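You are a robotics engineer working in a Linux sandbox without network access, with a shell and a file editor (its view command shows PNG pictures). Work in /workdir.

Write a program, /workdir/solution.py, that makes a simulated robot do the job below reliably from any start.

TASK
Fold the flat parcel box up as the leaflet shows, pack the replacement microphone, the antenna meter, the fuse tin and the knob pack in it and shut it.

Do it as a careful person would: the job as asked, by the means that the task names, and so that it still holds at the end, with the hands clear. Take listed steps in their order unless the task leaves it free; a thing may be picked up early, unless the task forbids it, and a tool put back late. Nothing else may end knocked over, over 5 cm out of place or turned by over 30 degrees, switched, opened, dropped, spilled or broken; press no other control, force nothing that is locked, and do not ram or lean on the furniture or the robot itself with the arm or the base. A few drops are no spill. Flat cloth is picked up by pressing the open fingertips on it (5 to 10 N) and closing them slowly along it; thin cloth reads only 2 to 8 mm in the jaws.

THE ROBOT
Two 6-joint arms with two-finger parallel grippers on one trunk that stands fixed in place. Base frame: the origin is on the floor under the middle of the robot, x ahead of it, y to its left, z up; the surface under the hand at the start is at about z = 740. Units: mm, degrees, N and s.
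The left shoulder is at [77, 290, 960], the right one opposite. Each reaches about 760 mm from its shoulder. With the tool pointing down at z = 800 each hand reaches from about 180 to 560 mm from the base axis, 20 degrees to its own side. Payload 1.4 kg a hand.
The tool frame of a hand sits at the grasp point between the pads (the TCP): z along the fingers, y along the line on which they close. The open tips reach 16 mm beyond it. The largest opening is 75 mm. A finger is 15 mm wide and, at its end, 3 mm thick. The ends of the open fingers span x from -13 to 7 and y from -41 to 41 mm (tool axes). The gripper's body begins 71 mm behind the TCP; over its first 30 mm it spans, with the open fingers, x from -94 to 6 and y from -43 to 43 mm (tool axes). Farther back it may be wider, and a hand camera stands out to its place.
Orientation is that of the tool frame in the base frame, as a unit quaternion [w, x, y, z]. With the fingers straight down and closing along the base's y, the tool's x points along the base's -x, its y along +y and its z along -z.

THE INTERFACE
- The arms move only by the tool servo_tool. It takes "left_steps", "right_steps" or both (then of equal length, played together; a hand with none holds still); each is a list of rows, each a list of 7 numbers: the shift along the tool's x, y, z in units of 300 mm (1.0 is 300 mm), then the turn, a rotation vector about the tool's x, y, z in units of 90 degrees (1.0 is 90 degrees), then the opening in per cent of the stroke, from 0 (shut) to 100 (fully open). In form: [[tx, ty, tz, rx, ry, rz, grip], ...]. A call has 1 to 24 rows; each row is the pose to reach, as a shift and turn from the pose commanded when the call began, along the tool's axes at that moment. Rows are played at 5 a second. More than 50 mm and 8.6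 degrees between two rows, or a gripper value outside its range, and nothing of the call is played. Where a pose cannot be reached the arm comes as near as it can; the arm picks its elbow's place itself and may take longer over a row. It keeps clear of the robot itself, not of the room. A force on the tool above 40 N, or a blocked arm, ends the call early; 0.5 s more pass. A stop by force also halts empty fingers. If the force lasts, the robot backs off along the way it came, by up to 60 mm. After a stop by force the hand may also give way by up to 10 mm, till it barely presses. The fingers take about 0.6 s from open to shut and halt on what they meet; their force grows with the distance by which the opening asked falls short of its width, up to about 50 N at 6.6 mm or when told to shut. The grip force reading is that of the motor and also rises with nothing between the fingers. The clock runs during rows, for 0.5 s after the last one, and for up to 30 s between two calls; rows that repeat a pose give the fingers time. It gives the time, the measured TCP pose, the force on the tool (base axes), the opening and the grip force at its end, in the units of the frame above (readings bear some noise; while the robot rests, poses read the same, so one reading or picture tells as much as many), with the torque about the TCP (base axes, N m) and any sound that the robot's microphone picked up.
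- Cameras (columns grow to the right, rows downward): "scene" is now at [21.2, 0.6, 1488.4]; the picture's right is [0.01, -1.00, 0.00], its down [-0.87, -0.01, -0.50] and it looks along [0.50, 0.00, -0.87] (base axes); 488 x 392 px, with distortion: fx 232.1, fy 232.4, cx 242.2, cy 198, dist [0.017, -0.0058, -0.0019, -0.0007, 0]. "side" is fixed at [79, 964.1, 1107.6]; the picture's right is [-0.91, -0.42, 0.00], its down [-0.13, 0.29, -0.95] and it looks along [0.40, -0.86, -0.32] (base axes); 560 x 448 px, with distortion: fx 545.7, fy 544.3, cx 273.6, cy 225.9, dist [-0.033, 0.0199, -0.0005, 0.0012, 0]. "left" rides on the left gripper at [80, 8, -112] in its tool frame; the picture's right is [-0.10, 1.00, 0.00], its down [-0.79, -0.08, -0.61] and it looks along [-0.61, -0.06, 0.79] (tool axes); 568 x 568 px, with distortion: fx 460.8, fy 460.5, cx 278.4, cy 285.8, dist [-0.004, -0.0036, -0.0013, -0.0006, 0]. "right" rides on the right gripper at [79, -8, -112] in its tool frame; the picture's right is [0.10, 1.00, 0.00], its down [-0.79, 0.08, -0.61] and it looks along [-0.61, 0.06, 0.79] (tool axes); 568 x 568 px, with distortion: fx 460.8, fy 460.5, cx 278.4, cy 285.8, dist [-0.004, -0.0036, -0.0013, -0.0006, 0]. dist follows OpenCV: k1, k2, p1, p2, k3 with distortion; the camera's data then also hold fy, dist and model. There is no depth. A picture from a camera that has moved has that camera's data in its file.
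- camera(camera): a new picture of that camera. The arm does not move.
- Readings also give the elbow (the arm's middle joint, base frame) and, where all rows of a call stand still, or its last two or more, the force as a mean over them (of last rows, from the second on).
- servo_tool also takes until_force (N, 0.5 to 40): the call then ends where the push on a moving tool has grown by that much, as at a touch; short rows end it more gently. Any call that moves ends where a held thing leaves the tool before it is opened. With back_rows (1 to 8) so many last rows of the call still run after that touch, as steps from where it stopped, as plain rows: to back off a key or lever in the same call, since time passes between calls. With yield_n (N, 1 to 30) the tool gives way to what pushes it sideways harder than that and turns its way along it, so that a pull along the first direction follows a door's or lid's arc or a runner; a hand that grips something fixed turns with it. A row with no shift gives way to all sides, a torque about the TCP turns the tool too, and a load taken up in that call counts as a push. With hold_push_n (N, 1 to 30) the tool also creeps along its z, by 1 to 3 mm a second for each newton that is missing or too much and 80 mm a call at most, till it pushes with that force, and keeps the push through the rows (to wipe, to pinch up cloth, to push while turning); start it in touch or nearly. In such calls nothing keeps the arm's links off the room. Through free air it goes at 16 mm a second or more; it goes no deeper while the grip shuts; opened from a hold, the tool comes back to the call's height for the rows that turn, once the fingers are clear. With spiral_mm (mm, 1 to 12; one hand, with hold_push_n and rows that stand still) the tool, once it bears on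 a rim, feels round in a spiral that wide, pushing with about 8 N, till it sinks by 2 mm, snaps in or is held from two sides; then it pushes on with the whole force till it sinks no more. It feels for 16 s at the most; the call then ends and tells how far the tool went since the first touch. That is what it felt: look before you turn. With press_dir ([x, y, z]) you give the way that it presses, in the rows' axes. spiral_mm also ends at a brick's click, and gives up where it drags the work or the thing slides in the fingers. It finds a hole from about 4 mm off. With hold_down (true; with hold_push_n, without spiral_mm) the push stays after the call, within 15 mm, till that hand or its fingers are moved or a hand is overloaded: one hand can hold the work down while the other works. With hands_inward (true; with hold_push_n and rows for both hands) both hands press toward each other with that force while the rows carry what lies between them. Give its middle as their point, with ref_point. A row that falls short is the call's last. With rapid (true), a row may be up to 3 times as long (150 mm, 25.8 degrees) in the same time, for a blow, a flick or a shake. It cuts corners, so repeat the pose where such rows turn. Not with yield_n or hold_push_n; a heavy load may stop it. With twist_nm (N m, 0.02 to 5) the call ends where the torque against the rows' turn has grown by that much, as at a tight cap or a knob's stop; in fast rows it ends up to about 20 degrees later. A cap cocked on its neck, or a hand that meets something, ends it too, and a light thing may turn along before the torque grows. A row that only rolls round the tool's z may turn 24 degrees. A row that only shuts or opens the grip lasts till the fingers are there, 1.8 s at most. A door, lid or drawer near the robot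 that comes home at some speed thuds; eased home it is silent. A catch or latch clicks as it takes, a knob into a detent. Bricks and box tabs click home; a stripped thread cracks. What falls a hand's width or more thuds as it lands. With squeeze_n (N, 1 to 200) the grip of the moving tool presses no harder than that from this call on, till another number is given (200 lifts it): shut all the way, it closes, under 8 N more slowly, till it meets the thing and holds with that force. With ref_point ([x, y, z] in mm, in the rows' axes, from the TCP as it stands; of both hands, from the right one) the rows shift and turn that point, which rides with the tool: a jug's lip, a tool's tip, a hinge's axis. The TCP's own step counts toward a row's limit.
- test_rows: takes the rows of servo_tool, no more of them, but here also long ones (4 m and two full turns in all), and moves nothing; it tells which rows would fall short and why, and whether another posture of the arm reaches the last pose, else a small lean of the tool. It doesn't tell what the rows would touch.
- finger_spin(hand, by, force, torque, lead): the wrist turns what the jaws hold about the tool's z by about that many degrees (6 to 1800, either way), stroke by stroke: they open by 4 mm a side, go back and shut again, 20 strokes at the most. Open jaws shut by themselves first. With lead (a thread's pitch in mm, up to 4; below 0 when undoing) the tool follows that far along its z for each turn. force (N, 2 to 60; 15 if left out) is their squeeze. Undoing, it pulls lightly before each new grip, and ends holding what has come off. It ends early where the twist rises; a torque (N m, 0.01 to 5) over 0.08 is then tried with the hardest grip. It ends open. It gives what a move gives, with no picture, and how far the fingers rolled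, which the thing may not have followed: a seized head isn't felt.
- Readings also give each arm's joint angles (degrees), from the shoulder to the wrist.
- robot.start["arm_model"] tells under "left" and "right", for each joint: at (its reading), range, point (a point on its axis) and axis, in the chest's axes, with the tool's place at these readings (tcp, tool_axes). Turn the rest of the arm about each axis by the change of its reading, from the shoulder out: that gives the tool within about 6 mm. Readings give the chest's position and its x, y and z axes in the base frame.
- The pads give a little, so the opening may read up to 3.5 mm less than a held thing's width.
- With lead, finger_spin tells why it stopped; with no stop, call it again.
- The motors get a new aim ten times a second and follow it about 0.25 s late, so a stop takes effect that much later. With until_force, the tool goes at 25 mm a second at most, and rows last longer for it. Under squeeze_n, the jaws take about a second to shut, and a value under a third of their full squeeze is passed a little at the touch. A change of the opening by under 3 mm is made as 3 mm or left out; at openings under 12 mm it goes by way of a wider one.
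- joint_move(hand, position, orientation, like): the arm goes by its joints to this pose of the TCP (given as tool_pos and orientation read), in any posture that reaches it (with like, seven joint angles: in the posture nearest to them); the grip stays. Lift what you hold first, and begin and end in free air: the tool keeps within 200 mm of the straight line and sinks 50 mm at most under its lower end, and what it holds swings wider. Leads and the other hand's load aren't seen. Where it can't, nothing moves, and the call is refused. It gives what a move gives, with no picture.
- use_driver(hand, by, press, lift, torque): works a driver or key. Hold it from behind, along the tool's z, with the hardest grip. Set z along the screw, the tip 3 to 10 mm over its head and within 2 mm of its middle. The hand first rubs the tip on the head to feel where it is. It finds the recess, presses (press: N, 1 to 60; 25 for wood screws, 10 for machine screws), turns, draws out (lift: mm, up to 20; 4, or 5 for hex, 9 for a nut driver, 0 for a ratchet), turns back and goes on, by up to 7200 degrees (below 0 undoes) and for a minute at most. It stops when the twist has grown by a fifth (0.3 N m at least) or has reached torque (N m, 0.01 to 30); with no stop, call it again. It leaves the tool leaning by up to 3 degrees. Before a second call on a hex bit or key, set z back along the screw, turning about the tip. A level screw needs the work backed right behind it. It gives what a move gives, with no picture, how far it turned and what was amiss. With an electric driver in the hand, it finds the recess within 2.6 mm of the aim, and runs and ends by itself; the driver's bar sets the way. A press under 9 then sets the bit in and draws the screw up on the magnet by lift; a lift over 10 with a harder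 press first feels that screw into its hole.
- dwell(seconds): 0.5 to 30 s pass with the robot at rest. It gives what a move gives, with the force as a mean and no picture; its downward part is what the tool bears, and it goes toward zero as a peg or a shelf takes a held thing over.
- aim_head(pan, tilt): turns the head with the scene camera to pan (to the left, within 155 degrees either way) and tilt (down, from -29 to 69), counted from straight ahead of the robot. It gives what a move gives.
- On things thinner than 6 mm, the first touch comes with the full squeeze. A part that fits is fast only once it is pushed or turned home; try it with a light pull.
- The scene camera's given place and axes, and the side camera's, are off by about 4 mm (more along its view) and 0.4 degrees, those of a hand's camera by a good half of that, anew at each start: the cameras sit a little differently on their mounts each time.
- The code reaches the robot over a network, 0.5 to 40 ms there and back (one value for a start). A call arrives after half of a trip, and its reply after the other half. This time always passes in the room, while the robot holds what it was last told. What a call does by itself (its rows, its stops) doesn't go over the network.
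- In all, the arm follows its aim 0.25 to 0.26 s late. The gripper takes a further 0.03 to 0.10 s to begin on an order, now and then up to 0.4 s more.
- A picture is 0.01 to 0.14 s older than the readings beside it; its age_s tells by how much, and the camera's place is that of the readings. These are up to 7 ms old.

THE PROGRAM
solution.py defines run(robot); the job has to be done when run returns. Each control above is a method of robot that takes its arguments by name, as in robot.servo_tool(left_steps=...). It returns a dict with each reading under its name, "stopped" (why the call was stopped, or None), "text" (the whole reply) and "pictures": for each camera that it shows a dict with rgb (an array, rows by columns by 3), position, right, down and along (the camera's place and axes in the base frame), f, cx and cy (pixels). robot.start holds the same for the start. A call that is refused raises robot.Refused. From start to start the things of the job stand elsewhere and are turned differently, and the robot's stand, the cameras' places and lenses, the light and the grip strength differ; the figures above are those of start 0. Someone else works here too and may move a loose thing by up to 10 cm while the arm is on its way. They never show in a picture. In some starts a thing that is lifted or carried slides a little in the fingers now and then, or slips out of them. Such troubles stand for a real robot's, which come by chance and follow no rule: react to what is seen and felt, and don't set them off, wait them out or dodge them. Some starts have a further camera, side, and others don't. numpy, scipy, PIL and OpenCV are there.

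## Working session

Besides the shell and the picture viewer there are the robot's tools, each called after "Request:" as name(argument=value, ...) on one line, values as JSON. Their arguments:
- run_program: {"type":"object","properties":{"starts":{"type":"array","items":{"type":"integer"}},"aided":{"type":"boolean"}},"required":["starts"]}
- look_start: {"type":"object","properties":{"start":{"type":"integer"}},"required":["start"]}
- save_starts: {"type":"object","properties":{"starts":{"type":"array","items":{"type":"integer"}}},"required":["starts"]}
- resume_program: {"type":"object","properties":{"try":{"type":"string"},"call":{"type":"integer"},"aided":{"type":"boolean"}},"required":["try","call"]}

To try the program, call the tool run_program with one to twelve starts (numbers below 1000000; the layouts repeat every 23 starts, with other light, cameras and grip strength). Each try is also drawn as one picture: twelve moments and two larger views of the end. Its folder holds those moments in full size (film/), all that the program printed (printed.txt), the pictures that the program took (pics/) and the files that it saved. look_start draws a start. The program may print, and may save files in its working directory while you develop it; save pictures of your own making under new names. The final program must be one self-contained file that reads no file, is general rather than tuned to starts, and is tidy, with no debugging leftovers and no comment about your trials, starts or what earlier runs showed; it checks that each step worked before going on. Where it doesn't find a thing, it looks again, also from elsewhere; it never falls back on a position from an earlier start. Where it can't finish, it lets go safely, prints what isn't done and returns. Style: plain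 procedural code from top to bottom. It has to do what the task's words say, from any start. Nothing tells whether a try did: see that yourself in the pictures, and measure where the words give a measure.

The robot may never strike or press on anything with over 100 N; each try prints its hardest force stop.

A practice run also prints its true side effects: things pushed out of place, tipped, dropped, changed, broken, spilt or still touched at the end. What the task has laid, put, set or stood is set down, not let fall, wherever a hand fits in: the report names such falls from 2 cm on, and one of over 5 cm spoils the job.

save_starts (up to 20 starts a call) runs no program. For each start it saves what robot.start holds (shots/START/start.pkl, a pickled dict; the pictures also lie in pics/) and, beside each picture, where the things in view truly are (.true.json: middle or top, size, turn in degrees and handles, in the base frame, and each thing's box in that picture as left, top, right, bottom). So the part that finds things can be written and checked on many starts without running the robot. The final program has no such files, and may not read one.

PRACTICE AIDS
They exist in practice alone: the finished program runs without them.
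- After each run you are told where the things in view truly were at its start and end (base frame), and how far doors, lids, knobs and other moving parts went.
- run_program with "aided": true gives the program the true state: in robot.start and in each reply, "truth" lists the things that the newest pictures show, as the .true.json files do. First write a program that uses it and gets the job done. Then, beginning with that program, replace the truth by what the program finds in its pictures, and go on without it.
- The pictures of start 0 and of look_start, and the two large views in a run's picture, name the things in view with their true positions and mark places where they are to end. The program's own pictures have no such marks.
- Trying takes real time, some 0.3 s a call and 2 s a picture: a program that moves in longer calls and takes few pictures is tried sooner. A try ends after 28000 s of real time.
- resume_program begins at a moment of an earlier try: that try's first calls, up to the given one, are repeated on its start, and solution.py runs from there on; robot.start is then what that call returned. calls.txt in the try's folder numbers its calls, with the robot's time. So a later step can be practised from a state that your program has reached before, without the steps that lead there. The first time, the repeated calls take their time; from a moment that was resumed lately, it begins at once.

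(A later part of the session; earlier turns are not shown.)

```bash
cd /workdir; cat src/e_fold.py
```

```text
# ---------------------------------------------------------------- working the card

def fingertip(R, toward, gap):
    """The tool point at the end of that finger which lies toward a direction."""
    return TIP + np.sign(R[:, 1] @ toward) * Y * gap / 2


def tilted(camera, toward=X, degrees=0.):
    """Tool axes with the camera on one side and the hand leaning over toward a level direction."""
    return rot(np.cross(Z, toward), degrees) @ frame(-Z, camera)


def springs_to(angle):
    """The angle at which a crease comes to rest after it was held at this one."""
    return .62 * angle - 6


def about(name, by):
    return {name: (S['fold'][name] - by, S['fold'][name] + by)}


def let_go(hand, gap=36, back=50):
    """Open the fingers and draw them off along their length."""
    if ARM[hand]['force'].any():
        move(hand, (where(hand), None), rows=3)
    move(hand, (None, None), gap=gap, rest=1)
    p, R = true_pose(hand, ARM[hand]['q'])
    stops = [(p + R @ (TIP - d * Z), R) for d in range(5, back + 1, 5)]
    move(hand, (None, None), *[stop for stop in stops if room_at(hand, *stop) > -4][-1:], step=15)
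    settle(hand, within=4)


def grab(hand, pose, gap, ranges, width=2.8, squeeze=22, back=55):
    """Take a wall or a panel by its faces."""
    for _ in range(3):
        p, R = approach(hand, pose, back, gap, ranges)
        move(hand, (p - (back - 12) * R[:, 2], R), (p, R), step=12)
        settle(hand, within=2)
        st(hand, 'around')
        if np.linalg.norm(where(hand) - p) < 9:
            move(hand, (None, None), gap=0, squeeze=squeeze, rest=4)
            st(hand, 'gripped')
            if abs(opening(hand) - width) < 1.6:
                return
        let_go(hand, gap, back)
    raise GiveUp('the card could not be taken')


def touch_down(hand, p, press, point=TIP, along=-Z):
    """Lower a tool point slowly onto a surface at about p and press on it. Gives the place where it rests."""
    move(hand, (p + 5 * Z, None), point=point, step=3)
    move(hand, (p - 3 * Z, None), point=point, step=1.5, force=-press / 3 * Z)
    p = np.r_[p[:2], where(hand, point)[2]]
    move(hand, (p, None), point=point, force=press * along, rows=5)
    return p


def hold_down(hand, pose, press=20):
    """Pin the card to the table with the shut fingers."""
    p, R = pose()
    travel(hand, p + 45 * Z, R, 0)
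    settle(hand, within=3)
    look(hand)
    p, R = pose()
    move(hand, (p + 14 * Z, R), step=15)
    settle(hand, within=2)
    touch_down(hand, p + 3 * Z, press)
    st(hand, 'hold')


def lift_off(hand):
    move(hand, (where(hand), None), rows=3)
    move(hand, (where(hand) + 40 * Z, None), step=15)


PINCHES = [(16, 10, -4), (20, 13, -5.5), (20, 11, -3), (24, 15, -4.5)]      # press, squeeze and the hand's first tilt


def roll_up(foot, rolled, inner, now, hold):
    """Roll the pinching left hand about its pressing fingertip and back. Gives the panel's likely angle."""
    hand, point = 'left', inner(opening('left'))
    most = max(roll for roll in range(45) if roll == 0 or room_at(hand, foot, rolled(roll), point) > 1)
    move(hand, (foot, rolled(most)), point=point, angle=2.5, rest=10, **hold)
    st(hand, 'roll %d' % most, inner(opening(hand)))
    if opening(hand) < 30:
        return now
    move(hand, (foot, rolled(max(0, springs_to(most) - .38 * now))), point=inner(opening(hand)), angle=5, **hold)
    return springs_to(now + most) - 4


def pinch_up(name, spot, out, camera, length, enough, back=0, slant=0.):
    """Raise a flat panel: one fingertip presses beside its crease, the other takes its edge, and the hand rolls."""
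    hand = 'left'
    rolled = lambda roll: rot(np.cross(way(*out), Z), roll) @ tilted(way(*camera), way(*camera), back)
    inner = lambda gap: fingertip(rolled(0), -way(*out), gap)
    above = lambda: (place(*spot) + 32.5 * way(*out), rolled(-2.5))
    for attempt in range(10):
        approach(hand, above, 62, 75, {name: (-4, min(75, S['fold'][name] + 32))})
        now = S['fold'][name]
        if now >= enough:
            return
        press, squeeze, tilt = PINCHES[attempt % len(PINCHES)] if now < 8 else (11, 8, -2.5)
        width = length * np.cos(np.radians(now)) + 1.5 * np.sin(np.radians(now))
        gap = min(75., width + 13)
        foot = place(*spot) - 5 * way(*out) + 3 * Z
        move(hand, (foot + (now + 18) * Z, rolled(tilt)), (foot + 11 * Z, None), point=inner(gap), gap=gap, step=15)
        settle(hand, inner(gap))
        hold = dict(force=-press * (Z + slant * way(*out)))
        foot = touch_down(hand, foot, press, inner(gap), hold['force'] / press) + 2 * way(*out)
        st(hand, 'press', inner(gap))
        rows = []
        for gap in np.linspace(gap, width + 2, max(2, int((gap - width - 2) / 3.2) + 1))[1:]:
            rows += plan(hand, [(foot, None)], point=inner(gap), gap=gap, rows=2, **hold)
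        play({hand: rows}, squeeze_n=200)
        move(hand, (None, None), point=inner(gap), gap=0, squeeze=squeeze, rest=2, **hold)
        st(hand, 'sq', inner(opening(hand)))
        if opening(hand) > width - 12:
            S['fold'][name] = max(now, roll_up(foot, rolled, inner, now, hold))
        if opening(hand) < 30:
            lift_off(hand)
        else:
            move(hand, (foot + 3 * Z, None), point=inner(75), gap=75, rest=2)
            foot = foot - 3 * way(*out)
            move(hand, (foot + 8 * Z, rolled(0)), (foot + 60 * Z, None), point=inner(75))
    raise GiveUp('the %s could not be raised' % name)


# ---------------------------------------------------------------- the side walls and their ears

ENDS = {-1: 'near', 1: 'far'}
SIDE_GRIPS = [(w, v) for w in (-1, 1) for v in (20, 0, 40, -20, -40)]      # the camera's side, the place on the wall
PIN = (0, -125, 0, 36)


def pin_pose(u, v, azimuth, lean, pose=None):
    toward = rot(Z, azimuth) @ -heading(pose)[:, 1]
    return to_room([u, v, 0], pose), tilted(toward, toward, lean)


def grip_room(stops, others, gap=75):
    """The least room that the left arm has at these poses, with the right arm at any of the other joint readings."""
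    room = min(room_at('left', *stop, gap=gap) for stop in stops)
    return room if room < 0 else min(room, *((arm_gap(dict(left=solve('left', p - R @ TIP, R)[0], right=other), dict(
        left=gap, right=0)) - 10) / 2 for p, R in stops for other in others))


def pinch_room(e, grip):
    camera = way(0, grip[0], 0)
    stops = [(place(e * u, grip[1], z), tilted(camera, way(-e, 0, 0), roll))
             for u, z, roll in ((134, 0, -3), (130, 62, -3), (118, 22, 40))]
    return grip_room(stops, [ARM['right']['q']])


def pinch_side(e, angle):
    name, (w, v) = ENDS[e] + ' side', max(SIDE_GRIPS, key=lambda grip: min(pinch_room(e, grip), 10))
    if S['fold'][name] < angle:
        pinch_up(name, (96.5 * e, v, 0), (e, 0, 0), (0, w, 0), 61, angle,
                 slant=np.interp(place(96.5 * e, v, 0)[0], (295, 345), (.33, 0)))


def side_pose(e, grip, angle=90., aside=-1.5, pose=None):
    """The upright tool's pose beside a side wall's edge, with the fingertips up to 25 mm below that edge."""
    a = np.radians(angle)
    return (to_room([e * (96.5 + 61 * np.cos(a) + 1.5 * np.sin(a) + aside), grip[1], max(9, 61 * np.sin(a) - 23.5)], pose),
            tilted(grip[0] * heading(pose)[:, 1]))


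def take_side(e, grip):
    """Straddle a side wall that stands ajar and close the fingers along its arc, till it is upright between them."""
    hand, name = 'left', ENDS[e] + ' side'
    depth = lambda angle: min(25, 61 * np.sin(np.radians(angle)) - 7.5)
    span = lambda angle: (depth(angle) * np.cos(np.radians(angle)) + 3) / np.sin(np.radians(angle))
    around = lambda: side_pose(e, grip, max(27, S['fold'][name]), -span(max(27, S['fold'][name])) / 2)
    p, R = approach(hand, around, 55, 70, about(name, 16))
    now = max(27, S['fold'][name])
    move(hand, (p + 32 * Z, R), gap=min(70, span(now) + 26), step=12)
    settle(hand, within=2)
    move(hand, (p, R), step=8, rest=1)
    st(hand, 'around')
    if np.linalg.norm(where(hand) - p) < 7:
        rows = plan(hand, [(p, R)], gap=span(now), rows=3)
        for angle in np.linspace(now, 75, 7)[1:]:
            rows += plan(hand, [side_pose(e, grip, angle, -span(angle) / 2)], gap=max(12, span(angle)), rows=2)
        play({hand: rows}, squeeze_n=200)
        move(hand, side_pose(e, grip), gap=0, squeeze=25, rows=3, rest=3)
        st(hand, 'gripped')


def slide_blank():
    """Take the blank by a side wall, slide it to where both hands reach all of it, and pin it there."""
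    hand = 'left'
    e = max(ENDS, key=lambda e: min(6, max(pinch_room(e, grip) for grip in SIDE_GRIPS)))
    name, pin = ENDS[e] + ' side', pin_pose(*PIN, S['work'])
    pinning = [solve('right', pin[0] + z * Z - pin[1] @ TIP, pin[1])[0] for z in (0, 45)]
    path = lambda grip: [side_pose(e, grip, pose=S['box'] + (S['work'] - S['box']) * share) for share in np.linspace(0, 1, 7)]
    held = lambda: abs(opening(hand) - 2.8) < 1.6
    for attempt in range(9):
        if not held():
            pinch_side(e, 34 if attempt else 27)
            grip = max(SIDE_GRIPS, key=lambda grip: min(10, grip_room(path(grip)[-1:], pinning, 50), *(
                room_at(hand, *stop) for stop in path(grip) + [side_pose(e, grip, 30, -20)])))
            take_side(e, grip)
        if held():
            S['fold'][name] = 88
            S['box'] = S['box'] + np.r_[(where(hand) - path(grip)[0][0])[:2], 0]
            look(hand, spread=8)
            if (np.abs(S['box'] - S['work']) < [3.5, 7, 2.5]).all():
                break
            stops, slip = path(grip), where(hand) - path(grip)[0][0]
            move(hand, *[(p + slip + 5 * Z, R) for p, R in stops], step=10, angle=2.5)
            settle(hand, within=2)
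            move(hand, (stops[-1][0] + slip + Z, None), rest=1)
            S['box'] = S['work'].copy()
            st(hand, 'carried')
        if not held():
            S['fold'][name] = min(S['fold'][name], 46)
            let_go(hand, 75)
            inspect(hand, {name: (0, 70)})
    if not held() or (np.abs(S['box'] - S['work']) > [8, 15, 5]).any():
        raise GiveUp('the blank could not be brought within reach')
    hold_down('right', lambda: pin_pose(*PIN))
    move(hand, (where(hand) + way(8 * e, 0, 0), None), gap=75, rows=4, rest=1)
    S['fold'][name] = 50
    let_go(hand, 75)


def sweep_side(e, most, v=20):
    """With the blank held down, draw a side wall up and over with the pad of the outer finger."""
    hand, name = 'left', ENDS[e] + ' side'
    axes = lambda: tilted(way(0, -1, 0), way(0, 1, 0), 12)
    pad = fingertip(axes(), way(e, 0, 0), 75)

    def tip(angle, wide=0., back=0.):
        c, s = np.cos(np.radians(angle)), np.sin(np.radians(angle))
        if angle < 90:
            return place(e * (96.5 + 61 * c + 1.5 * s + wide), v, max(6., 61 * s - 18)) - back * axes()[:, 2], axes()
        return place(e * (96.5 + 43 * c + 1.5 * s + wide), v, 43 * s - 1.5 * c + 1.5), axes()

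    def normal(angle):
        slope = np.radians(max(angle, 90))
        return way(-e * np.sin(slope), 0, np.cos(slope))

    approach(hand, lambda: (tip(S['fold'][name], 11)[0] + axes() @ (TIP - pad), axes()), 52, 75, about(name, 14))
    now = S['fold'][name]
    move(hand, tip(now, 11, 30), point=pad, step=12)
    settle(hand, pad, 2)
    move(hand, tip(now, 11), point=pad, step=8, rest=1)
    st(hand, 'behind', pad)
    move(hand, tip(now), point=pad, step=3, force=3.5 * normal(now), rest=1)
    for angle in np.linspace(now, 90, int(abs(90 - now) / 18) + 2)[1:]:
        steer(hand, tip(angle), point=pad, step=5, most=8)
    st(hand, 'upright', pad)
    play({hand: sum((plan(hand, [tip(angle)], pad, force=3.8 * normal(angle)) for angle in np.arange(most, 90, -5)[::-1]), [])})
    for force in np.arange(4.5, 11, 1.2):
        u, _, z = heading().T @ (where(hand, pad) - place(96.5 * e, v, 0))
        if np.degrees(np.arctan2(z + 2, e * u)) > most:
            break
        move(hand, (None, None), point=pad, force=force * normal(most), rest=1)
    call('dwell', seconds=6)
    st(hand, 'waited %.1f' % force, pad)
    move(hand, *[tip(angle) for angle in np.linspace(most, 80, 11)[1:]], tip(80, 8), point=pad)
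    move(hand, (tip(80, 8)[0] + 50 * Z, None), point=pad)
    settle(hand, within=4)
    S['fold'][name] = springs_to(most)
    inspect(hand, {name: (now - 15, 105)})


def fold_sides():
    slide_blank()
    for e in sorted(ENDS, key=lambda e: -S['fold'][ENDS[e] + ' side']):
        for most in (148, 151, 154, 156, None):
            if S['fold'][ENDS[e] + ' side'] > 80:
                break
            if most is None:
                raise GiveUp('a side wall does not stay up')
            pinch_side(e, 25)
            sweep_side(e, most)


def ear_pose(e, w, angle, side=87, up=44, out=38):
    """The tool's pose with an ear between its fingers."""
    s, a = np.radians([side, angle])
    crease = way(e * np.cos(s), 0, np.sin(s))
    along = way(0, w, 0) * np.cos(a) + way(-e * np.sin(s), 0, np.cos(s)) * np.sin(a)
    return place(e * 96.5, w * 75.8, 1.5) + up * crease + out * along, frame(-crease, e * along)


def fold_ear(e, w):
    hand, name = 'left', '%s %s ear' % (ENDS[e], 'front' if w < 0 else 'back')
    pose = lambda: (ear_pose(e, w, S['fold'][name], S['fold'][ENDS[e] + ' side'])[0], ear_pose(e, w, S['fold'][name])[1])
    for most in (152, 156, 158):
        grab(hand, pose, 44, about(name, 25), squeeze=20, back=50)
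        move(hand, *[ear_pose(e, w, angle) for angle in np.linspace(S['fold'][name], most, 22)])
        call('dwell', seconds=4)
        st(hand, 'waited')
        S['fold'][name] = springs_to(most)
        move(hand, *[ear_pose(e, w, angle) for angle in np.linspace(most, S['fold'][name], 9)[1:]])
        let_go(hand, 30)
        inspect(hand, {name: (20, 120)})
        if S['fold'][name] > 76:
            return
    raise GiveUp('the %s does not stay in' % name)


def fold_ears():
    for ears, pin in ([(-1, -1)], (80, -197, 20, 37)), ([(1, -1), (-1, 1), (1, 1)], (-45, -192, -30, 36)):
        park('left')
        lift_off('right')
        hold_down('right', lambda: pin_pose(*pin))
        for e, w in ears:
            fold_ear(e, w)
    lift_off('right')
    park('right')


# ---------------------------------------------------------------- the double front wall

# The outer fingertip's way (v and height) and the hand's lean, as the front wall is raised and the inner one rolled in.
ROLL = [(-142, 33, 54), (-129, 38, 54), (-116, 41, 54), (-104, 43, 54), (-94, 45, 52), (-86, 46, 48), (-81, 47, 44),
        (-81, 47, 36), (-81, 46, 28), (-81, 43, 20), (-81, 38, 10), (-81, 31, 4), (-81, 22, 0), (-81, 13, 0), (-81, 6, 0)]
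FRONT_RANGES = {'front': (0, 95), 'inner': (-55, 95)}


def front_pose(v, z, lean, u=-10, pitch=15):
    return place(u, v, z), rot(way(0, 1, 0), -pitch) @ tilted(way(-1, 0, 0), way(0, -1, 0), lean)


def lift_front():
    """The left hand tips the box by a side wall, so that a right finger gets under the front and bends it up."""
    hand, axes = 'right', lambda: tilted(way(-1, 0, 0), way(0, -1, 0), 50)
    pad = fingertip(axes(), way(0, -1, 0), 46)
    under = lambda v, z: (place(-42, v, z), axes())
    for height in 36, 42, 48:
        grab('left', lambda: side_pose(-1, (1, 25)), 44, {}, squeeze=30)
        approach(hand, lambda: (under(-226, 8)[0] + axes() @ (TIP - pad) + 25 * Z, axes()), 20, 46, {})
        wall = where('left')
        move('left', (wall + height * Z, None), step=8, rest=1)
        st('left', 'tipped')
        move(hand, under(-226, 8), point=pad, step=12)
        settle(hand, pad, 2)
        move(hand, under(-184, 7), point=pad, step=6)
        st(hand, 'under', pad)
        move('left', (wall, None), step=6)
        move('left', (None, None), force=-18 * Z, rows=3)
        st('left', 'down')
        move(hand, under(-181, 42), under(-166, 74), point=pad, step=5, force=way(0, .5, 1.2))
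        st(hand, 'mid', pad)
        move(hand, under(-144, 93), under(-122, 103), point=pad, step=5, force=way(0, 1.4, .6))
        call('dwell', seconds=3)
        st(hand, 'lifted', pad)
        move(hand, under(-144, 93), under(-170, 70), under(-215, 75), point=pad, step=10)
        let_go('left', 40)
        S['fold']['front'] = 35
        inspect(hand, {'front': (-3, 55)})
        if S['fold']['front'] > 25:
            return
    raise GiveUp('the front wall could not be raised')


def crease_top():
    """Clamp the inner wall and the narrow top together, so that rolling the hand breaks the crease below them."""
    hand, pose = 'right', lambda **angles: on_panel('top', [-25, -143.8, 0], [.42, .91, 0], -X, **angles)
    grab(hand, pose, 34, about('front', 25), squeeze=25, back=80)
    start = np.array([S['fold']['front'], S['fold']['top'] + S['fold']['inner']])
    for front, top in np.linspace(start, (4, 113), 8)[1:]:
        steer(hand, pose(front=front, top=top), most=9, step=5, angle=3)
        st(hand, 'crease')
    call('dwell', seconds=4)
    for front, top in (20, 92), (36, 74), (50, 62), (50, 62):
        steer(hand, pose(front=front, top=top), step=6)
    st(hand, 'back')
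    move(hand, pose(front=32, top=62), step=6)
    S['fold'].update(front=28, top=60, inner=0)
    let_go(hand, 34, 80)


def roll_front():
    """The inner finger pushes the wall up and rolls it in; the outer one follows and backs it. Tells if it went well."""
    hand, gap = 'right', 42
    outer, inner = (fingertip(front_pose(0, 0, 0)[1], way(0, w, 0), gap) for w in (-1, 1))
    travel(hand, *front_pose(-205, 40, 54, pitch=20), gap, outer)
    settle(hand, within=3)
    move(hand, front_pose(-185, 13, 54, pitch=20), point=outer, step=10, squeeze=200)
    move(hand, front_pose(-106, 13, 54, pitch=20), point=outer, step=4, force=way(0, 2.3, 0))
    call('dwell', seconds=4)
    st(hand, 'raised', inner)
    move(hand, front_pose(-170, 15, 54, pitch=20), front_pose(-160, 28, 54, pitch=20), point=outer, step=8)
    st(hand, 'ready', outer)
    for v, z, lean in ROLL:
        p, R = front_pose(v, z, lean, pitch=20)
        steer(hand, (p + R @ (inner - outer), R), point=inner, step=4, angle=3, most=10)
        st(hand, 'roll %d %d' % (v, z), outer)
        _, v, z = heading().T @ (where(hand, outer) - place(0, 0, 0))
        if z > 60 or v > -73:
            break
    return z < 30 and v < -73


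def seat_front(clicks):
    """Squeeze the two walls together at their feet. Then, holding them lightly, rub the inner one down till it clicks."""
    hand, height = 'right', 6
    for press in 4, 14, 18, 22:
        move(hand, front_pose(-74, height, 0, pitch=20), gap=0, squeeze=200, rows=4, force=way(0, 1, -3), rest=6)
        st(hand, 'squeezed')
        together, p = 7 < opening(hand) < 11.5, where(hand)
        if opening(hand) <= 7:
            return
        for squeeze in 7, 8, 6:
            if together and S['clicks'] < clicks and S['read'][hand + '_gripper_force'] > 15:
                move(hand, (None, None), gap=0, squeeze=squeeze, rest=3)
        if together and S['clicks'] < clicks:
            move(hand, (p - press / 2 * Z, None), force=-press * Z, rows=4, rest=1)
            st(hand, 'rubbed')
            move(hand, (where(hand), None), rows=3)
        height, gap = (24, 15) if together else (6, 30)
        move(hand, (None, None), gap=gap, rest=2)
        if S['clicks'] >= clicks:
            return
        move(hand, front_pose(gap / 2 - 81, height, 0, pitch=20), force=way(0, 1, 0), rows=3)


def fold_front():
    hand = 'right'
    lift_front()
    mark('lifted')
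    hold_down('left', lambda: (place(0, 58, 0), tilted(way(0, 1, 0), way(0, 1, 0), 40)), 22)
    clicks = S['clicks'] + 2
    for _ in range(5):
        if S['fold']['top'] + S['fold']['inner'] < 30:
            crease_top()
        else:
            if roll_front():
                seat_front(clicks)
            let_go(hand, 42, 80)
            if S['clicks'] >= clicks:
                break
        travel(hand, *front_pose(-175, 105, 25), 42)
        settle(hand, within=4)
        inspect(hand, FRONT_RANGES)
    else:
        raise GiveUp('the tabs of the front wall did not click home')
    S['fold'].update(front=90, top=81, inner=99)
    lift_off('left')
```

```bash
cd /workdir; sed -n 40,85p runs/066_start69/log.txt | cut -c1-260; cat src/b_move.py
```

```text
   look 197 left moved [-0.3  0.5  0.1] share 0.54 n 69 err [-7.5 -0.8  0.5] NS 37/36 u1.3 s0.6
   find_box [430.1 180.7  30.3] [432.  180.   30.3] 532 532
   look 204 left moved [3.4 1.2 0.2] share 0.69 n 189 err [-3.9 -0.2  0.5] NS 36/36 u0.8 s0.7
[213] around l [-128.1   41.5   13.3] e [-1.1  1.5  0.8] r [ 0.2 -0.   0.4] f [0. 0. 0.] op 65.4 0.0 LS=36 box [437, 182, 741] 30 0 
[215] gripped l [-93.6  41.2  39.2] e [2.9 1.2 1.7] r [ 0.4 -1.2  0.3] f [0. 0. 0.] op 2.4 25.8 LS=86 box [444, 187, 743] 31 1 
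   look 216 left moved [0.9 1.9 0.6] share 0.63 n 39 err [-8.  -0.8  0.5]
[221] carried l [-96.2  39.9  41.8] e [1.3 0.7 1.6] r [ 0.3 -0.1  0.3] f [0. 0. 0.] op 2.4 26.5 RS=1 box [406, 178, 744] 1 1 
   look 222 left moved [1.3 0.4 0.9] share 0.60 n 37 err [-8.6 -2.7  0.2]
   look 226 right moved [3.2 0.8 0.1] share 0.80 n 285 err [-5.6 -1.9  0.5]
[232] hold r [  -8.9 -128.7   -2.1] e [-8.9 -3.7 -5.8] r [-1.   1.2  0.6] f [  0.   0. -20.] op 0.0 39.1 LS=88 WT=2 box [406, 178, 743] 0 1 ROOM 35
   look 245 left moved [-1.8  0.2 -0.3] share 0.71 n 85 err [-7.4 -1.6  0.3] NS 51/50 u1.1 s0.7
[250] behind l [-149.1   20.9   29.4] e [-2.4  0.9 -0.3] r [ 0.  -0.1 -0.6] f [0. 0. 0.] op 75.0 0.0 LS=50 box [406, 178, 742] 0 0 
[254] upright l [-100.    20.3   44.4] e [-2.   0.3 -0.1] r [ 0.1 -0.1 -0.3] f [1.6 0.  0.2] op 75.0 0.1 LS=86 box [406, 178, 743] 0 1 
[262] waited 10.5 l [-62.4  22.2  26.5] e [-1.6  2.2  0.9] r [ 0.4  0.9 -0.1] f [ 5.6  0.  -8.9] op 75.0 0.1 LBE=-14 LFE=-14 LS=143 box [407, 178, 741] 0 0 
   look 267 left moved [-0.5 -1.2 -0.3] share 0.71 n 91 err [-8.1 -2.8  0.1] NS 87/85 u1.0 s0.7
   look 274 left moved [ 3.5 -0.2  0.7] share 0.75 n 99 err [-4.6 -3.   0.7] FS 1/1 u3.1 s0.8
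[283] press l [87.5 38.4 -2.2] e [-4.  -1.6 -2.4] r [0.1 0.6 0.7] f [  0.   0. -16.] op 74.6 0.0 LBE=0? LFE=0 LS=84 box [407, 178, 741] 0 0 
[285] sq l [98.8 37.5 -2.4] e [ 2.6 -2.5 -2.4] r [-0.1 -0.7  0.5] f [  0.   0. -16.] op 57.7 12.1 RS=0 box [407, 178, 741] 0 0 
[287] roll 44 l [88.7 38.7 -5.3] e [-5.  -1.3 -5.6] r [-0.3  1.5  0.5] f [  0.   0. -16.] op 57.3 9.0 RS=46 box [407, 178, 741] 0 0 ROOM 38
   look 294 left moved [ 0.3  0.6 -0.5] share 0.60 n 76 err [-4.4 -2.5  0.2] FS 21/20 u2.0 s0.6
[303] press l [88.8 38.6 -2.8] e [-2.7 -1.4 -2.2] r [-0.3  0.6 -0.1] f [  0.   0. -11.] op 70.7 0.1 RS=20 box [407, 178, 741] 0 0 ROOM 38
[305] sq l [93.8 38.4 -1.7] e [-0.6 -1.6 -1.1] r [-0.5  0.5  0. ] f [  0.   0. -11.] op 57.8 5.6  box [407, 178, 741] 0 0 
[307] roll 44 l [92.5 39.9 -0.1] e [-3.  -0.1 -1.3] r [0.  0.8 0.3] f [  0.   0. -11.] op 52.4 9.2 RS=68 box [407, 178, 741] 0 0 ROOM 38
   look 313 left moved [-0.4  1.   0.3] share 0.47 n 60 err [-4.8 -1.3  0.5] FS 32/31 u1.4 s0.5
   look 313 left moved [-0.4  1.4  0.3] share 0.47 n 60 err [-4.8 -0.9  0.5] FS 32/31 u1.4 s0.5
   look 317 left moved [ 1.6 -0.4  0.1] share 0.74 n 149 err [-2.8 -2.7  0.3] FS 30/31 u2.3 s0.6
   look 329 left moved [-2.5  0.1 -0.3] share 0.70 n 72 err [-5.3 -2.6 -0. ] FS 31/31 u1.6 s0.7
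[336] behind l [160.2  20.5  14.7] e [-0.3  0.5  1.1] r [-0.1  0.2  0.3] f [0. 0. 0.] op 75.0 0.0 RS=31 box [407, 178, 741] 0 0 ROOM 38
[341] upright l [96.2 19.7 41.3] e [-1.8 -0.3 -3.2] r [0.  0.6 0.3] f [-2.4  0.6  1.2] op 75.0 0.0 RS=89 box [407, 178, 742] 0 1 
  NOTE 348 stopped in row 2 (left hand): the arm was blocked (hand on something outside); the commanded pose is now the measured one []
[352] waited 10.5 l [76.  19.2 29.6] e [8.3 0.2 2.9] r [-0.3 -1.8  0.2] f [0. 0. 0.] op 75.0 0.1 RBE=-1 RFE=-1 RS=125 box [407, 178, 741] 0 0 
   look 358 left moved [-0.6  0.9 -0. ] share 0.78 n 90 err [-5.9 -1.7 -0.1] FS 81/81 u0.8 s0.9
MARK fold_ears call 358 t 519.8
   look 368 right moved [-0.4 -1.1  0.6] share 0.90 n 391 err [-6.5 -3.2  0.8]
[374] hold r [  71.8 -198.5   -3.1] e [-8.2 -1.5 -5.1] r [-1.3  1.5  0.5] f [  0.   0. -20.] op 0.0 38.2 RS=81 WT=0 box [406, 178, 742] 0 0 
   look 378 left moved [-2.2  2.4  0.5] share 0.77 n 114 err [-8.3 -0.7  1. ] NFE -1/-1 u0.6 s1.0
[383] around l [ -98.7 -113.4   46. ] e [0.5 0.4 0.5] r [-0.1 -0.2  0.2] f [0. 0. 0.] op 44.9 0.0  box [406, 178, 742] 0 0 
[384] gripped l [ -98.2 -117.1   48.4] e [ 1.  -3.3  3. ] r [-0.5 -0.3 -0. ] f [0. 0. 0.] op 2.2 21.2  box [407, 178, 742] 0 0 
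[388] waited l [-78.2 -37.5  48.3] e [2.8 4.8 1.9] r [ 0.1 -0.2  0.7] f [0. 0. 0.] op 2.2 22.1 LFE=152 LS=86 box [406, 177, 742] 0 0 
   look 395 left moved [ 3.  -2.  -0.6] share 0.92 n 233 err [-4.6 -1.9  0.1] NFE 89/88 u0.9 s0.8
   look 404 right moved [-3.1  1.   0.1] share 0.90 n 397 err [-7.7 -0.9  0.1]
[410] hold r [ -55.1 -197.2   -0.9] e [-10.1  -5.2  -4.7] r [-0.7  1.3  0.3] f [  0.   0. -20.] op 0.0 38.7 LFE=88 box [406, 177, 742] 1 0 
   look 414 left moved [ 3.3 -0.7  0.4] share 0.71 n 142 err [-4.5 -1.5  0.5] FFE -1/-1 u0.6 s0.7
[420] around l [ 100.3 -111.4   40.9] e [-4.   2.4 -3.9] r [0.4 0.8 0.3] f [0. 0. 0.] op 44.1 0.0  box [406, 177, 742] 1 0 
[421] gripped l [  98.3 -110.9   38.4] e [-5.9  2.9 -6.4] r [0.5 1.1 0.3] f [0. 0. 0.] op 2.5 21.3 RS=86 box [406, 177, 742] 1 0 
[425] waited l [ 78.8 -50.3  42.2] e [-2.2 -8.1 -4.2] r [-1.2  0.   3.9] f [0. 0. 0.] op 3.9 23.8 LS=85 RFE=143 box [406, 177, 742] 0 0 ROOM 36

# ---------------------------------------------------------------- moving

S = {}       # the robot, its newest readings and what is known of the room
ARM = {}     # for each hand: its calibration and what it was last told


class GiveUp(Exception):
    pass


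def call(name, **arguments):
    reply = getattr(S['robot'], name)(**arguments)
    S['read'] = {**S['read'], **reply}
    S['clicks'] += str(reply.get('heard')).count('click')
    return reply


def motors(hand):
    return np.delete(np.array(S['read'][hand + '_joint angles'], float), 2)


def joints(hand):
    return motors(hand) - BACKLASH * np.clip((ARM[hand]['told'] - motors(hand)) / .2, -1, 1)


def opening(hand):
    return S['read'][hand + '_opening']


def true_pose(hand, q):
    p, R = forward(hand, q + ARM[hand]['offset'])[:2]
    return p + ARM[hand]['shift'], R


def solve(hand, p, R):
    """Joint readings at which the tool truly has this pose, and the room to the limits."""
    q, room = inverse(hand, p - ARM[hand]['shift'], R)
    q = q - ARM[hand]['offset']
    return q, min(room + 3, (q - LIMITS[:, 0]).min(), (LIMITS[:, 1] - q).min())


def nearest(hand, p, R, point):
    """Joint readings that bring a tool point to p, with the tool turned as nearly to R as the joints allow."""
    q, room = solve(hand, p - R @ point, R)
    if room > 2:
        return q

    def errors(q):
        at, axes = true_pose(hand, q)
        return np.r_[at + axes @ point - p, turn_of(axes @ R.T) / 4]

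    offset = ARM[hand]['offset']
    low, high = LIMITS[:, 0] + np.maximum(2, -1 - offset), LIMITS[:, 1] - np.maximum(2, offset - 1)
    fit = least_squares(errors, np.clip(q, low + .1, high - .1), bounds=(low, high))
    S['eased'] = max(S.get('eased', 0), 4 * np.abs(fit.fun).max())
    if np.abs(fit.fun).max() > 4:
        raise GiveUp('a pose is out of the %s arm\'s reach' % hand)
    return fit.x


def where(hand, point=TIP):
    p, R = true_pose(hand, joints(hand))
    return p + R @ point


def arm_gap(readings, gaps):
    """The room between the two arms at these joint readings and openings."""
    (a, r), (b, s) = (balls(hand, readings[hand] + ARM[hand]['offset'], gaps[hand]) for hand in SIDE)
    apart = a[:, None] - b + ARM['left']['shift'] - ARM['right']['shift']
    return (np.linalg.norm(apart, axis=2) - r[:, None] - s).min()


def yielding(hand, q, force, point):
    """By how many degrees the soft joints must be overdriven to push with this force at a tool point."""
    p, R, places, axes = forward(hand, q)
    return np.degrees((np.cross(p + R @ point - places, force) * axes).sum(1) / 1000 / STIFFNESS)


def take_over(hand):
    """Start planning from where the arm stands."""
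    q = motors(hand)
    ARM[hand].update(q=q, told=q, way=np.zeros(6), push=np.zeros(6), force=np.zeros(3))


def anchor(hand):
    """After a stop it is not known what the arm was last told: tell it to stay where it is."""
    arm, read = ARM[hand], S['read']
    arm.update(told=motors(hand), adrift=False)
    try:
        call('joint_move', hand=hand, position=read[hand + '_tool_pos'], orientation=read[hand + '_orientation'],
             like=read[hand + '_joint angles'])
    except S['robot'].Refused as reason:
        print('   anchor refused', reason)
        arm['adrift'] = True


def begin(robot):
    S.update(robot=robot, read=dict(robot.start), clicks=0, gains={}, items={}, box=np.zeros(3),
             fold={name: 0. for name in PANELS if name != 'base'})
    for hand in SIDE:
        ARM[hand] = dict(offset=np.zeros(6), shift=np.zeros(3), mount=np.zeros(6), grip=100., adrift=False,
                         lead=FRICTION.copy(), sag=np.zeros(6))
        take_over(hand)


def aim(hand, q, push, grip):
    """One row: the joint aims that bring the arm to q against its friction."""
    arm = ARM[hand]
    arm['way'] = np.clip(arm['way'] + (q + push - arm['q'] - arm['push']) / .15, -1, 1)
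    arm.update(q=q, push=push)
    told = q + arm['lead'] * arm['way'] + arm['sag'] + push
    return np.clip(told, LIMITS[:, 0] + .7, LIMITS[:, 1] - .7), grip, q


def plan(hand, stops, point=TIP, step=35., angle=7., gap=None, force=(0, 0, 0), rest=0, rows=1):
    """Rows that carry a tool point in straight lines through stops, each a place and tool axes."""
    arm = ARM[hand]
    p0, R0 = true_pose(hand, arm['q'])
    p0, push0, poses = p0 + R0 @ point, arm['push'], []
    for p, R in stops:
        p, R = p0 if p is None else p, R0 if R is None else R
        spin = turn_of(R0.T @ R)
        n = int(np.ceil(max(np.linalg.norm(p - p0) / step, np.linalg.norm(spin) / angle, rows)))
        poses += [(p0 + (p - p0) * i / n, R0 @ turn(spin * i / n)) for i in range(1, n + 1)]
        p0, R0 = p, R
    path = [nearest(hand, p, R, point) for p, R in poses]
    grip = arm['grip'] if gap is None else gap / .75
    aims, arm['force'] = [], np.array(force, float)
    for i, q in enumerate(path):
        share = min(1., (i + 1) / min(len(path), max(rows, 3)))
        push = push0 * (1 - share) + yielding(hand, q, arm['force'], point) * share
        aims.append(aim(hand, q, push, grip))
    return aims + aims[-1:] * rest


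def play(plans, **options):
    """Play the rows of one hand or of both. Tells whether all of them ran."""
    queue = {hand: [] for hand in plans}
    last = {hand: ARM[hand]['told'] for hand in plans}
    for i in range(max(map(len, plans.values()))):
        rows = {hand: plans[hand][min(i, len(plans[hand]) - 1)] for hand in plans}
        room = arm_gap({hand: rows[hand][2] if hand in rows else ARM[hand]['q'] for hand in SIDE},
                       {hand: max(rows[hand][1] * .75 if hand in rows else 0, opening(hand)) for hand in SIDE})
        S['room'] = min(S.get('room', 999), room)
        if room < 0:
            for hand in plans:
                ARM[hand]['q'] = motors(hand)
            raise GiveUp('the arms would touch')
        pairs = [(forward(hand, last[hand]), forward(hand, rows[hand][0])) for hand in plans]
        n = int(max(max(np.linalg.norm(b[0] - a[0]) / 44, np.linalg.norm(turn_of(a[1].T @ b[1])) / 7.8)
                    for a, b in pairs)) + 1
        for hand, (q, grip, _) in rows.items():
            queue[hand] += [(last[hand] + (q - last[hand]) * j / n, grip) for j in range(1, n + 1)]
            last[hand] = q
    for first in range(0, max(map(len, queue.values())), 20):
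        steps = {}
        for hand in plans:
            p0, R0 = forward(hand, ARM[hand]['told'])[:2]
            steps[hand + '_steps'] = []
            for q, grip in queue[hand][first:first + 20]:
                p, R = forward(hand, q)[:2]
                row = [*R0.T @ (p - p0) / 300, *turn_of(R0.T @ R) / 90, np.clip(grip, 0, 100)]
                steps[hand + '_steps'].append([float(value) for value in row])
                ARM[hand].update(told=q, grip=grip)
        reply = call('servo_tool', **steps, **options)
        if reply['stopped'] or any('out of reach' in key for key in reply):
            S['stop'] = str(reply['stopped'])
            for hand in plans:
                take_over(hand)
            for hand in SIDE if reply['stopped'] else plans:
                anchor(hand)
                if ARM[hand]['force'].any():
                    move(hand, (None, None), force=ARM[hand]['force'], rows=3)
            return False
    return True


def move(hand, *stops, squeeze=None, **how):
    """Plan and play. The robot also stops when the card merely slides in the fingers: then go on."""
    for _ in range(3):
        if play({hand: plan(hand, stops, **how)}, **({'squeeze_n': squeeze} if squeeze else {})):
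            return True
        if 'left the tool' not in S['stop'] or len(stops) > 1:
            break
    return False


def steer(hand, stop, point=TIP, most=6., **how):
    """A short move against a springy load: what the arm falls short by raises the push of the next one."""
    arm = ARM[hand]
    move(hand, stop, point=point, force=arm['force'], **how)
    p, R = true_pose(hand, arm['q'])
    miss = p + R @ point - where(hand, point)
    p, R, places, axes = forward(hand, arm['q'])
    levers = np.cross(axes, p + R @ point - places)
    give = levers.T @ (levers / STIFFNESS[:, None]) / 1000
    force = arm['force'] + .7 * np.linalg.solve(give + np.eye(3) * .7, miss)
    arm['force'] = force * min(1., most / max(np.linalg.norm(force), 1e-9))
    return miss


def sweep_joints(hand, goal, gap=None):
    """Rows that go to these joint readings by the joints."""
    arm = ARM[hand]
    grip, arm['force'] = arm['grip'] if gap is None else gap / .75, np.zeros(3)
    path = np.linspace(arm['q'], goal, int(np.abs(goal - arm['q']).max() / 7) + 2)
    return [aim(hand, q, np.zeros(6), grip) for q in path[1:]]


def settle(hand, point=TIP, within=1.):
    """In free air, learn the joints' friction and sag till the arm stands where it should."""
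    arm = ARM[hand]
    play({hand: [aim(hand, arm['q'], arm['push'], arm['grip'])]})
    for _ in range(4):
        p, R = true_pose(hand, arm['q'])
        miss = arm['q'] - joints(hand)
        if np.linalg.norm(p + R @ point - where(hand, point)) < within and np.abs(miss).max() < .45:
            break
        off = np.abs(miss) > [.09, .09, .09, .17, .17, .25]
        lesson = np.clip(miss, -.6, .6) * (np.abs(arm['way']) > .9) * off
        arm['lead'] = np.clip(arm['lead'] + lesson * arm['way'] / 2, .6 * FRICTION, 1.5 * FRICTION)
        arm['sag'] = np.clip(arm['sag'] + lesson / 2, -1.2, 1.2)
        arm['way'] = np.where(off, np.sign(miss), arm['way'])
        play({hand: [aim(hand, arm['q'], arm['push'], arm['grip'])] * 2})
```

```bash
cd /workdir; cat src/dbg.py src/z_run.py; cat lg2.sh rstat.py; grep -n "34[4-9]\b\|35[0-3]\b" runs/066_start69/calls.txt | head -20 | cut -c1-220
```

```text
# ---- dev helpers
import pickle, os, time, sys
np.set_printoptions(precision=1, suppress=True, linewidth=200)
LOG = []; CALLS = []; TRUTH = {}; SHOWN = {}
START = int(os.getcwd().split('start')[-1].split('_')[0]) if 'start' in os.getcwd() else -1
import builtins, glob, traceback
def print(*a, **k):
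    with open('log.txt', 'a') as f: builtins.print(*a, file=f)
_call = call
def call(name, **a):
    r = _call(name, **a); S['n'] = S.get('n', 0) + 1
    for t in r.get('truth', []): TRUTH[t['name'].replace('flat parcel box', '').strip() or 'box'] = dict(t, at=S['read']['t'])
    if name == 'servo_tool':
        CALLS.append({h: (ARM[h]['told'], ARM[h]['q'], ARM[h]['way'], joints(h), r[h + '_wrist_force'], r[h + '_moment'], ARM[h]['push']) for h in SIDE})
    extra = [(k, v) for k, v in r.items() if not any(w in k for w in ('tool_pos', 'orientation', 'force', 'moment', 'opening', 'joint', 'elbow', 'chest', 'head', 'truth', 'pictures', 'text', 'stopped', 'taken', 'so far')) and k != 't']
    if extra or r['stopped']: print('  NOTE', S['n'], r['stopped'], extra)
    if name == 'camera':
        c = a['camera']
        if c in r['pictures']: LOG.append(dict(n=S['n'], cam=c, pic=r['pictures'][c], q={h: joints(h) for h in SIDE}, op={h: opening(h) for h in SIDE}, arm=pickle.loads(pickle.dumps(ARM)), truth=dict(TRUTH), tag=S.get('tag'), gains=S['gains'], box=pickle.loads(pickle.dumps(S.get('box'))), fold=dict(S.get('fold', {}))))
    return r
def dump():
    pickle.dump(LOG, open('log.pkl', 'wb')); pickle.dump(CALLS, open('calls.pkl', 'wb'))
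def mark(name):
    pickle.dump(({k: v for k, v in S.items() if k != 'robot'}, ARM, TRUTH), open('ck_%s.pkl' % name, 'wb')); print('MARK', name, 'call', S['n'], 't', S['read']['t'])
def restore(robot, path):
    s, a, t = pickle.load(open(path, 'rb')); t = {k: dict(v, at=0) for k, v in t.items()}; S.update(s); ARM.update(a); TRUTH.update(t); S['robot'] = robot
    for h in SIDE: ARM[h].setdefault('adrift', False)
def ang():
    s = ' '.join(''.join(w[0] for w in k.split()).upper() + '=%d' % t['now'] + ('' if t['at'] > S['read']['t'] - .45 else '?') for k, t in sorted(TRUTH.items()) if 'now' in t and abs(t['now'] - SHOWN.get(k, 0)) > 1.2)
    for k, t in TRUTH.items():
        if 'now' in t and abs(t['now'] - SHOWN.get(k, 0)) > 1.2: SHOWN[k] = t['now']
    if 'box' in TRUTH:
        t = TRUTH['box']; s += ' box %s %d %d' % (np.round(t['centre']).astype(int).tolist(), t['yaw'], t['tilt'])
    return s
def st(h, tag='', point=TIP):
    c, B = place(0, 0, 0), heading()
    p, R = true_pose(h, joints(h)); w, Rw = true_pose(h, ARM[h]['q']); r = S['read']
    print(f"[{S['n']}] {tag} {h[0]}", B.T @ (p + R @ point - c), 'e', B.T @ (p + R @ point - w - Rw @ point), 'r', B.T @ turn_of(R @ Rw.T), 'f', B.T @ ARM[h]['force'], 'op', r[h + '_opening'], r[h + '_gripper_force'], ang(), 'ROOM %d' % S['room'] if S.get('room', 99) < 40 else ''); S['room'] = 99
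def peek(tag=None):
    S['tag'] = tag
    call('camera', camera='scene')
    try: call('camera', camera='side')
    except Exception: pass
    S['tag'] = None
def true_box():
    P = {'left side': (-96.5, 0), 'right side': (96.5, 0), 'front wall': (0, -79), 'back wall': (0, 79)}
    n = TRUTH['box']['at']
    A = [(0, 0)] + [P[k] for k in P if k in TRUTH and TRUTH[k]['at'] > n - 2]; B = [TRUTH['box']['centre'][:2]] + [TRUTH[k]['pivot'][:2] for k in P if k in TRUTH and TRUTH[k]['at'] > n - 2]
    A = np.array(A, float); B = np.array(B, float)
    return least_squares(lambda x: np.r_[(A @ rot(Z, x[2])[:2, :2].T + x[:2] - B).ravel(), x[2] - TRUTH['box']['yaw']], np.r_[B[0], TRUTH['box']['yaw']]).x
TNAMES = {'front': 'front wall', 'top': 'wall top', 'inner': 'inner wall', 'back': 'back wall', 'lid': 'lid', 'flap': 'lid flap'}
for _e, _n in (('near', 'left'), ('far', 'right')):
    TNAMES.update({_e + ' side': _n + ' side', _e + ' wing': _n + ' lid wing', _e + ' front ear': _n + ' front ear', _e + ' back ear': _n + ' back ear'})
def true_fold(T=None):
    T = T or TRUTH
    f = {k: T.get(v, {}).get('now', 0.) for k, v in TNAMES.items()}
    n = T['box']['at']; fresh = [k for k in ('back', 'lid', 'flap', 'near wing', 'far wing') if TNAMES[k] in T and T[TNAMES[k]]['at'] > n - 2]
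    stale = [k for k in ('back', 'lid') if k not in fresh]
    if stale and fresh:
        pose = np.r_[T['box']['centre'][:2], T['box']['yaw']]; old = np.array([S.get('fold', f)[k] for k in stale])
        def err(x):
            g = {**f, **dict(zip(stale, x))}; out = []
            for k in fresh:
                o = np.array(PANELS[k][3]); R, t = folded(k, g)
                out.append(to_room(R @ np.r_[(o.min(0) + o.max(0)) / 2, 0] + t, pose) - T[TNAMES[k]]['centre'])
            return np.r_[np.ravel(out), (x - old) / 15]
        f.update(zip(stale, least_squares(err, old).x))
    return f

def short(k): return ''.join(w[0] for w in k.split()).upper() if ' ' in k else k
def seen(camera, fit, ranges):
    if LOG: LOG[-1].update(ranges=dict(ranges), items=dict(S['items']))
    if not fit: return print('   look', S['n'], camera, 'NO FIT', ranges)
    s = '   look %d %s moved %s share %.2f n %d' % (S['n'], camera, fit['pose'] - S['box'], fit['share'], fit['count'])
    if 'box' in TRUTH:
        s += ' err %s' % (fit['pose'] - true_box()); t = true_fold()
    for k in ranges:
        s += ' %s %.0f%s u%.1f s%.1f' % (short(k), fit['fold'][k], '/%.0f' % t[k] if 'box' in TRUTH else '', fit['unsure'][k], fit['shares'][k])
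    print(s)
TITEMS = {'microphone': 'replacement microphone'}
def true_item(name):
    t = TRUTH.get(TITEMS.get(name, name))
    return None if t is None else np.r_[t['centre'][:2], t['yaw'] + 90]
def sighted(name, best, found, score):
    t = true_item(best)
    if LOG: LOG[-1].update(item=name, items=dict(S['items']))
    print('   sight', S['n'], name, '' if best == name else 'IS ' + best, found, 'score %.2f' % score, '' if t is None else 'err %s' % np.r_[(found - t)[:2], (found[2] - t[2] + 90) % 180 - 90])
def run(robot):
    begin(robot); first = 0; S['n'] = 0; note = 'DONE'
    if robot.start['t'] > 1:
        for path in sorted(glob.glob('/workdir/runs/*_start%d/ck_*.pkl' % START))[::-1]:
            s = pickle.load(open(path, 'rb'))[0]
            if abs(s['read']['t'] - robot.start['t']) < .35 and 'next' in s:
                restore(robot, path); first = [f.__name__ for f, _ in STEPS].index(S['next']); print('resumed', path); break
        else: raise Exception('no checkpoint')
    if first and 'AFTER' in globals(): AFTER()
    try:
        for step, title in STEPS[first:]:
            S['next'] = step.__name__
            if S['n']: mark(step.__name__)
            if step.__name__ == globals().get('UNTIL'): note = 'UNTIL'; break
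            step()
            if step is get_ready: print('scene', S['box'], 'table', np.array(S['table']), 'leaflet', S['leaflet'].ravel(), 'work', S['work'])
    except Exception as e:
        note = 'FAILED in %s: %r' % (S['next'], e); print(traceback.format_exc())
        try: peek('fail')
        except Exception: pass
    try:
        if note == 'DONE': withdraw(); peek('end')
    except Exception: print(traceback.format_exc())
    SHOWN.clear(); print(note, ang()); builtins.print(note, 't', S['read']['t'], 'calls', S['n'])
    dump()


# ---------------------------------------------------------------- the job

def get_ready():
    survey()
    foot = np.interp([60, 300], S['leaflet'][:, 1], S['leaflet'][:, 0]).min()
    S.update(work=np.array([np.clip(foot - 180, 384, 396), 175, 0.]), packed=set())


def withdraw():
    """Set down whatever is held, open the fingers and take the hands away."""
    for hand in SIDE:
        try:
            if where(hand)[2] < TABLE + 130 or opening(hand) < 12:
                let_go(hand, min(75, opening(hand) + 25))
            park(hand)
        except (GiveUp, S['robot'].Refused) as reason:
            print('The %s hand could not be taken away: %s.' % (hand, reason))


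STEPS = [(get_ready, 'finding the box'), (clear_table, 'making room'), (fold_sides, 'folding the sides'),
         (fold_ears, 'folding the ears'), (fold_front, 'folding the front wall'), (fold_lid, 'folding the lid'),
         (pack, 'packing'), (shut_lid, 'shutting the box')]


def run(robot):
    begin(robot)
    for index, (step, title) in enumerate(STEPS):
        try:
            step()
        except (GiveUp, robot.Refused) as reason:
            print('Stopped because %s. Not done: %s.' % (reason, ', '.join(title for _, title in STEPS[index:])))
            break
    withdraw()
#!/bin/bash
# lg2.sh RUN START n0 n1 : log lines between call numbers
python - "$@" <<'P'
import sys,re
r,s,a,b=sys.argv[1:5]; n=0
for l in open('/workdir/runs/%s_start%s/log.txt'%(r,s)):
    m=re.match(r'\s*(?:\[|look |sight |NOTE |MARK \w+ call )(\d+)',l)
    if m: n=int(m.group(1))
    if int(a)<=n<=int(b):
        l=re.sub(r' r \[[^\]]*\] f',' f',l); l=re.sub(r'\[\s+','[',l); l=re.sub(r'\s+',' ',l).replace('. ',' ').replace('.]',']').replace(' f [0 0 0]','')
        l=re.sub(r' box \[(\d+), (-?\d+), \d+\]',r' B\1,\2',l); print(l[:190])
P
import sys,re,glob
for d in sorted(glob.glob('runs/%s_start*'%sys.argv[1]),key=lambda d:int(d.split('start')[1])):
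    t=open(d+'/log.txt').read(); parts=re.split(r'MARK (\w+) call',t); P=dict(zip(parts[1::2],parts[2::2]))
    c=lambda k,w: len(re.findall(w,P.get(k,'')))
    print(d.split('start')[1].rjust(4),'clear',c('clear_table','took'),'| pinch',c('fold_sides','] press'),'take',c('fold_sides','] around'),'sweep',c('fold_sides','waited'),'| ears',c('fold_ears','] around'),'| lift',c('fold_front','lifted r'),'crease',c('lifted','] around'),'roll',c('lifted','raised'),'sq',c('lifted','squeezed'),'| flap',c('fold_lid','] press'),'grabs',c('fold_lid','] around'),'| pack',c('pack','] around'),'| stops',t.count('passed its limit'),t.count('left the tool'),t.count('out of reach'),'|',t.strip().split('\n')[-1][:60])
240:240 344.0 s servo_tool
241:241 346.3 s servo_tool
242:242 347.0 s servo_tool
243:243 347.9 s servo_tool
244:244 348.9 s servo_tool
245:245 348.9 s camera
246:246 350.3 s servo_tool
247:247 351.0 s servo_tool
248:248 351.9 s servo_tool
249:249 352.8 s servo_tool
344:344 499.5 s servo_tool
345:345 500.4 s servo_tool
346:346 501.3 s servo_tool
347:347 502.3 s servo_tool
348:348 503.7 s servo_tool
349:349 504.4 s joint_move
350:350 505.1 s joint_move
351:351 506.9 s servo_tool
352:352 513.4 s dwell
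353:353 516.1 s servo_tool
```

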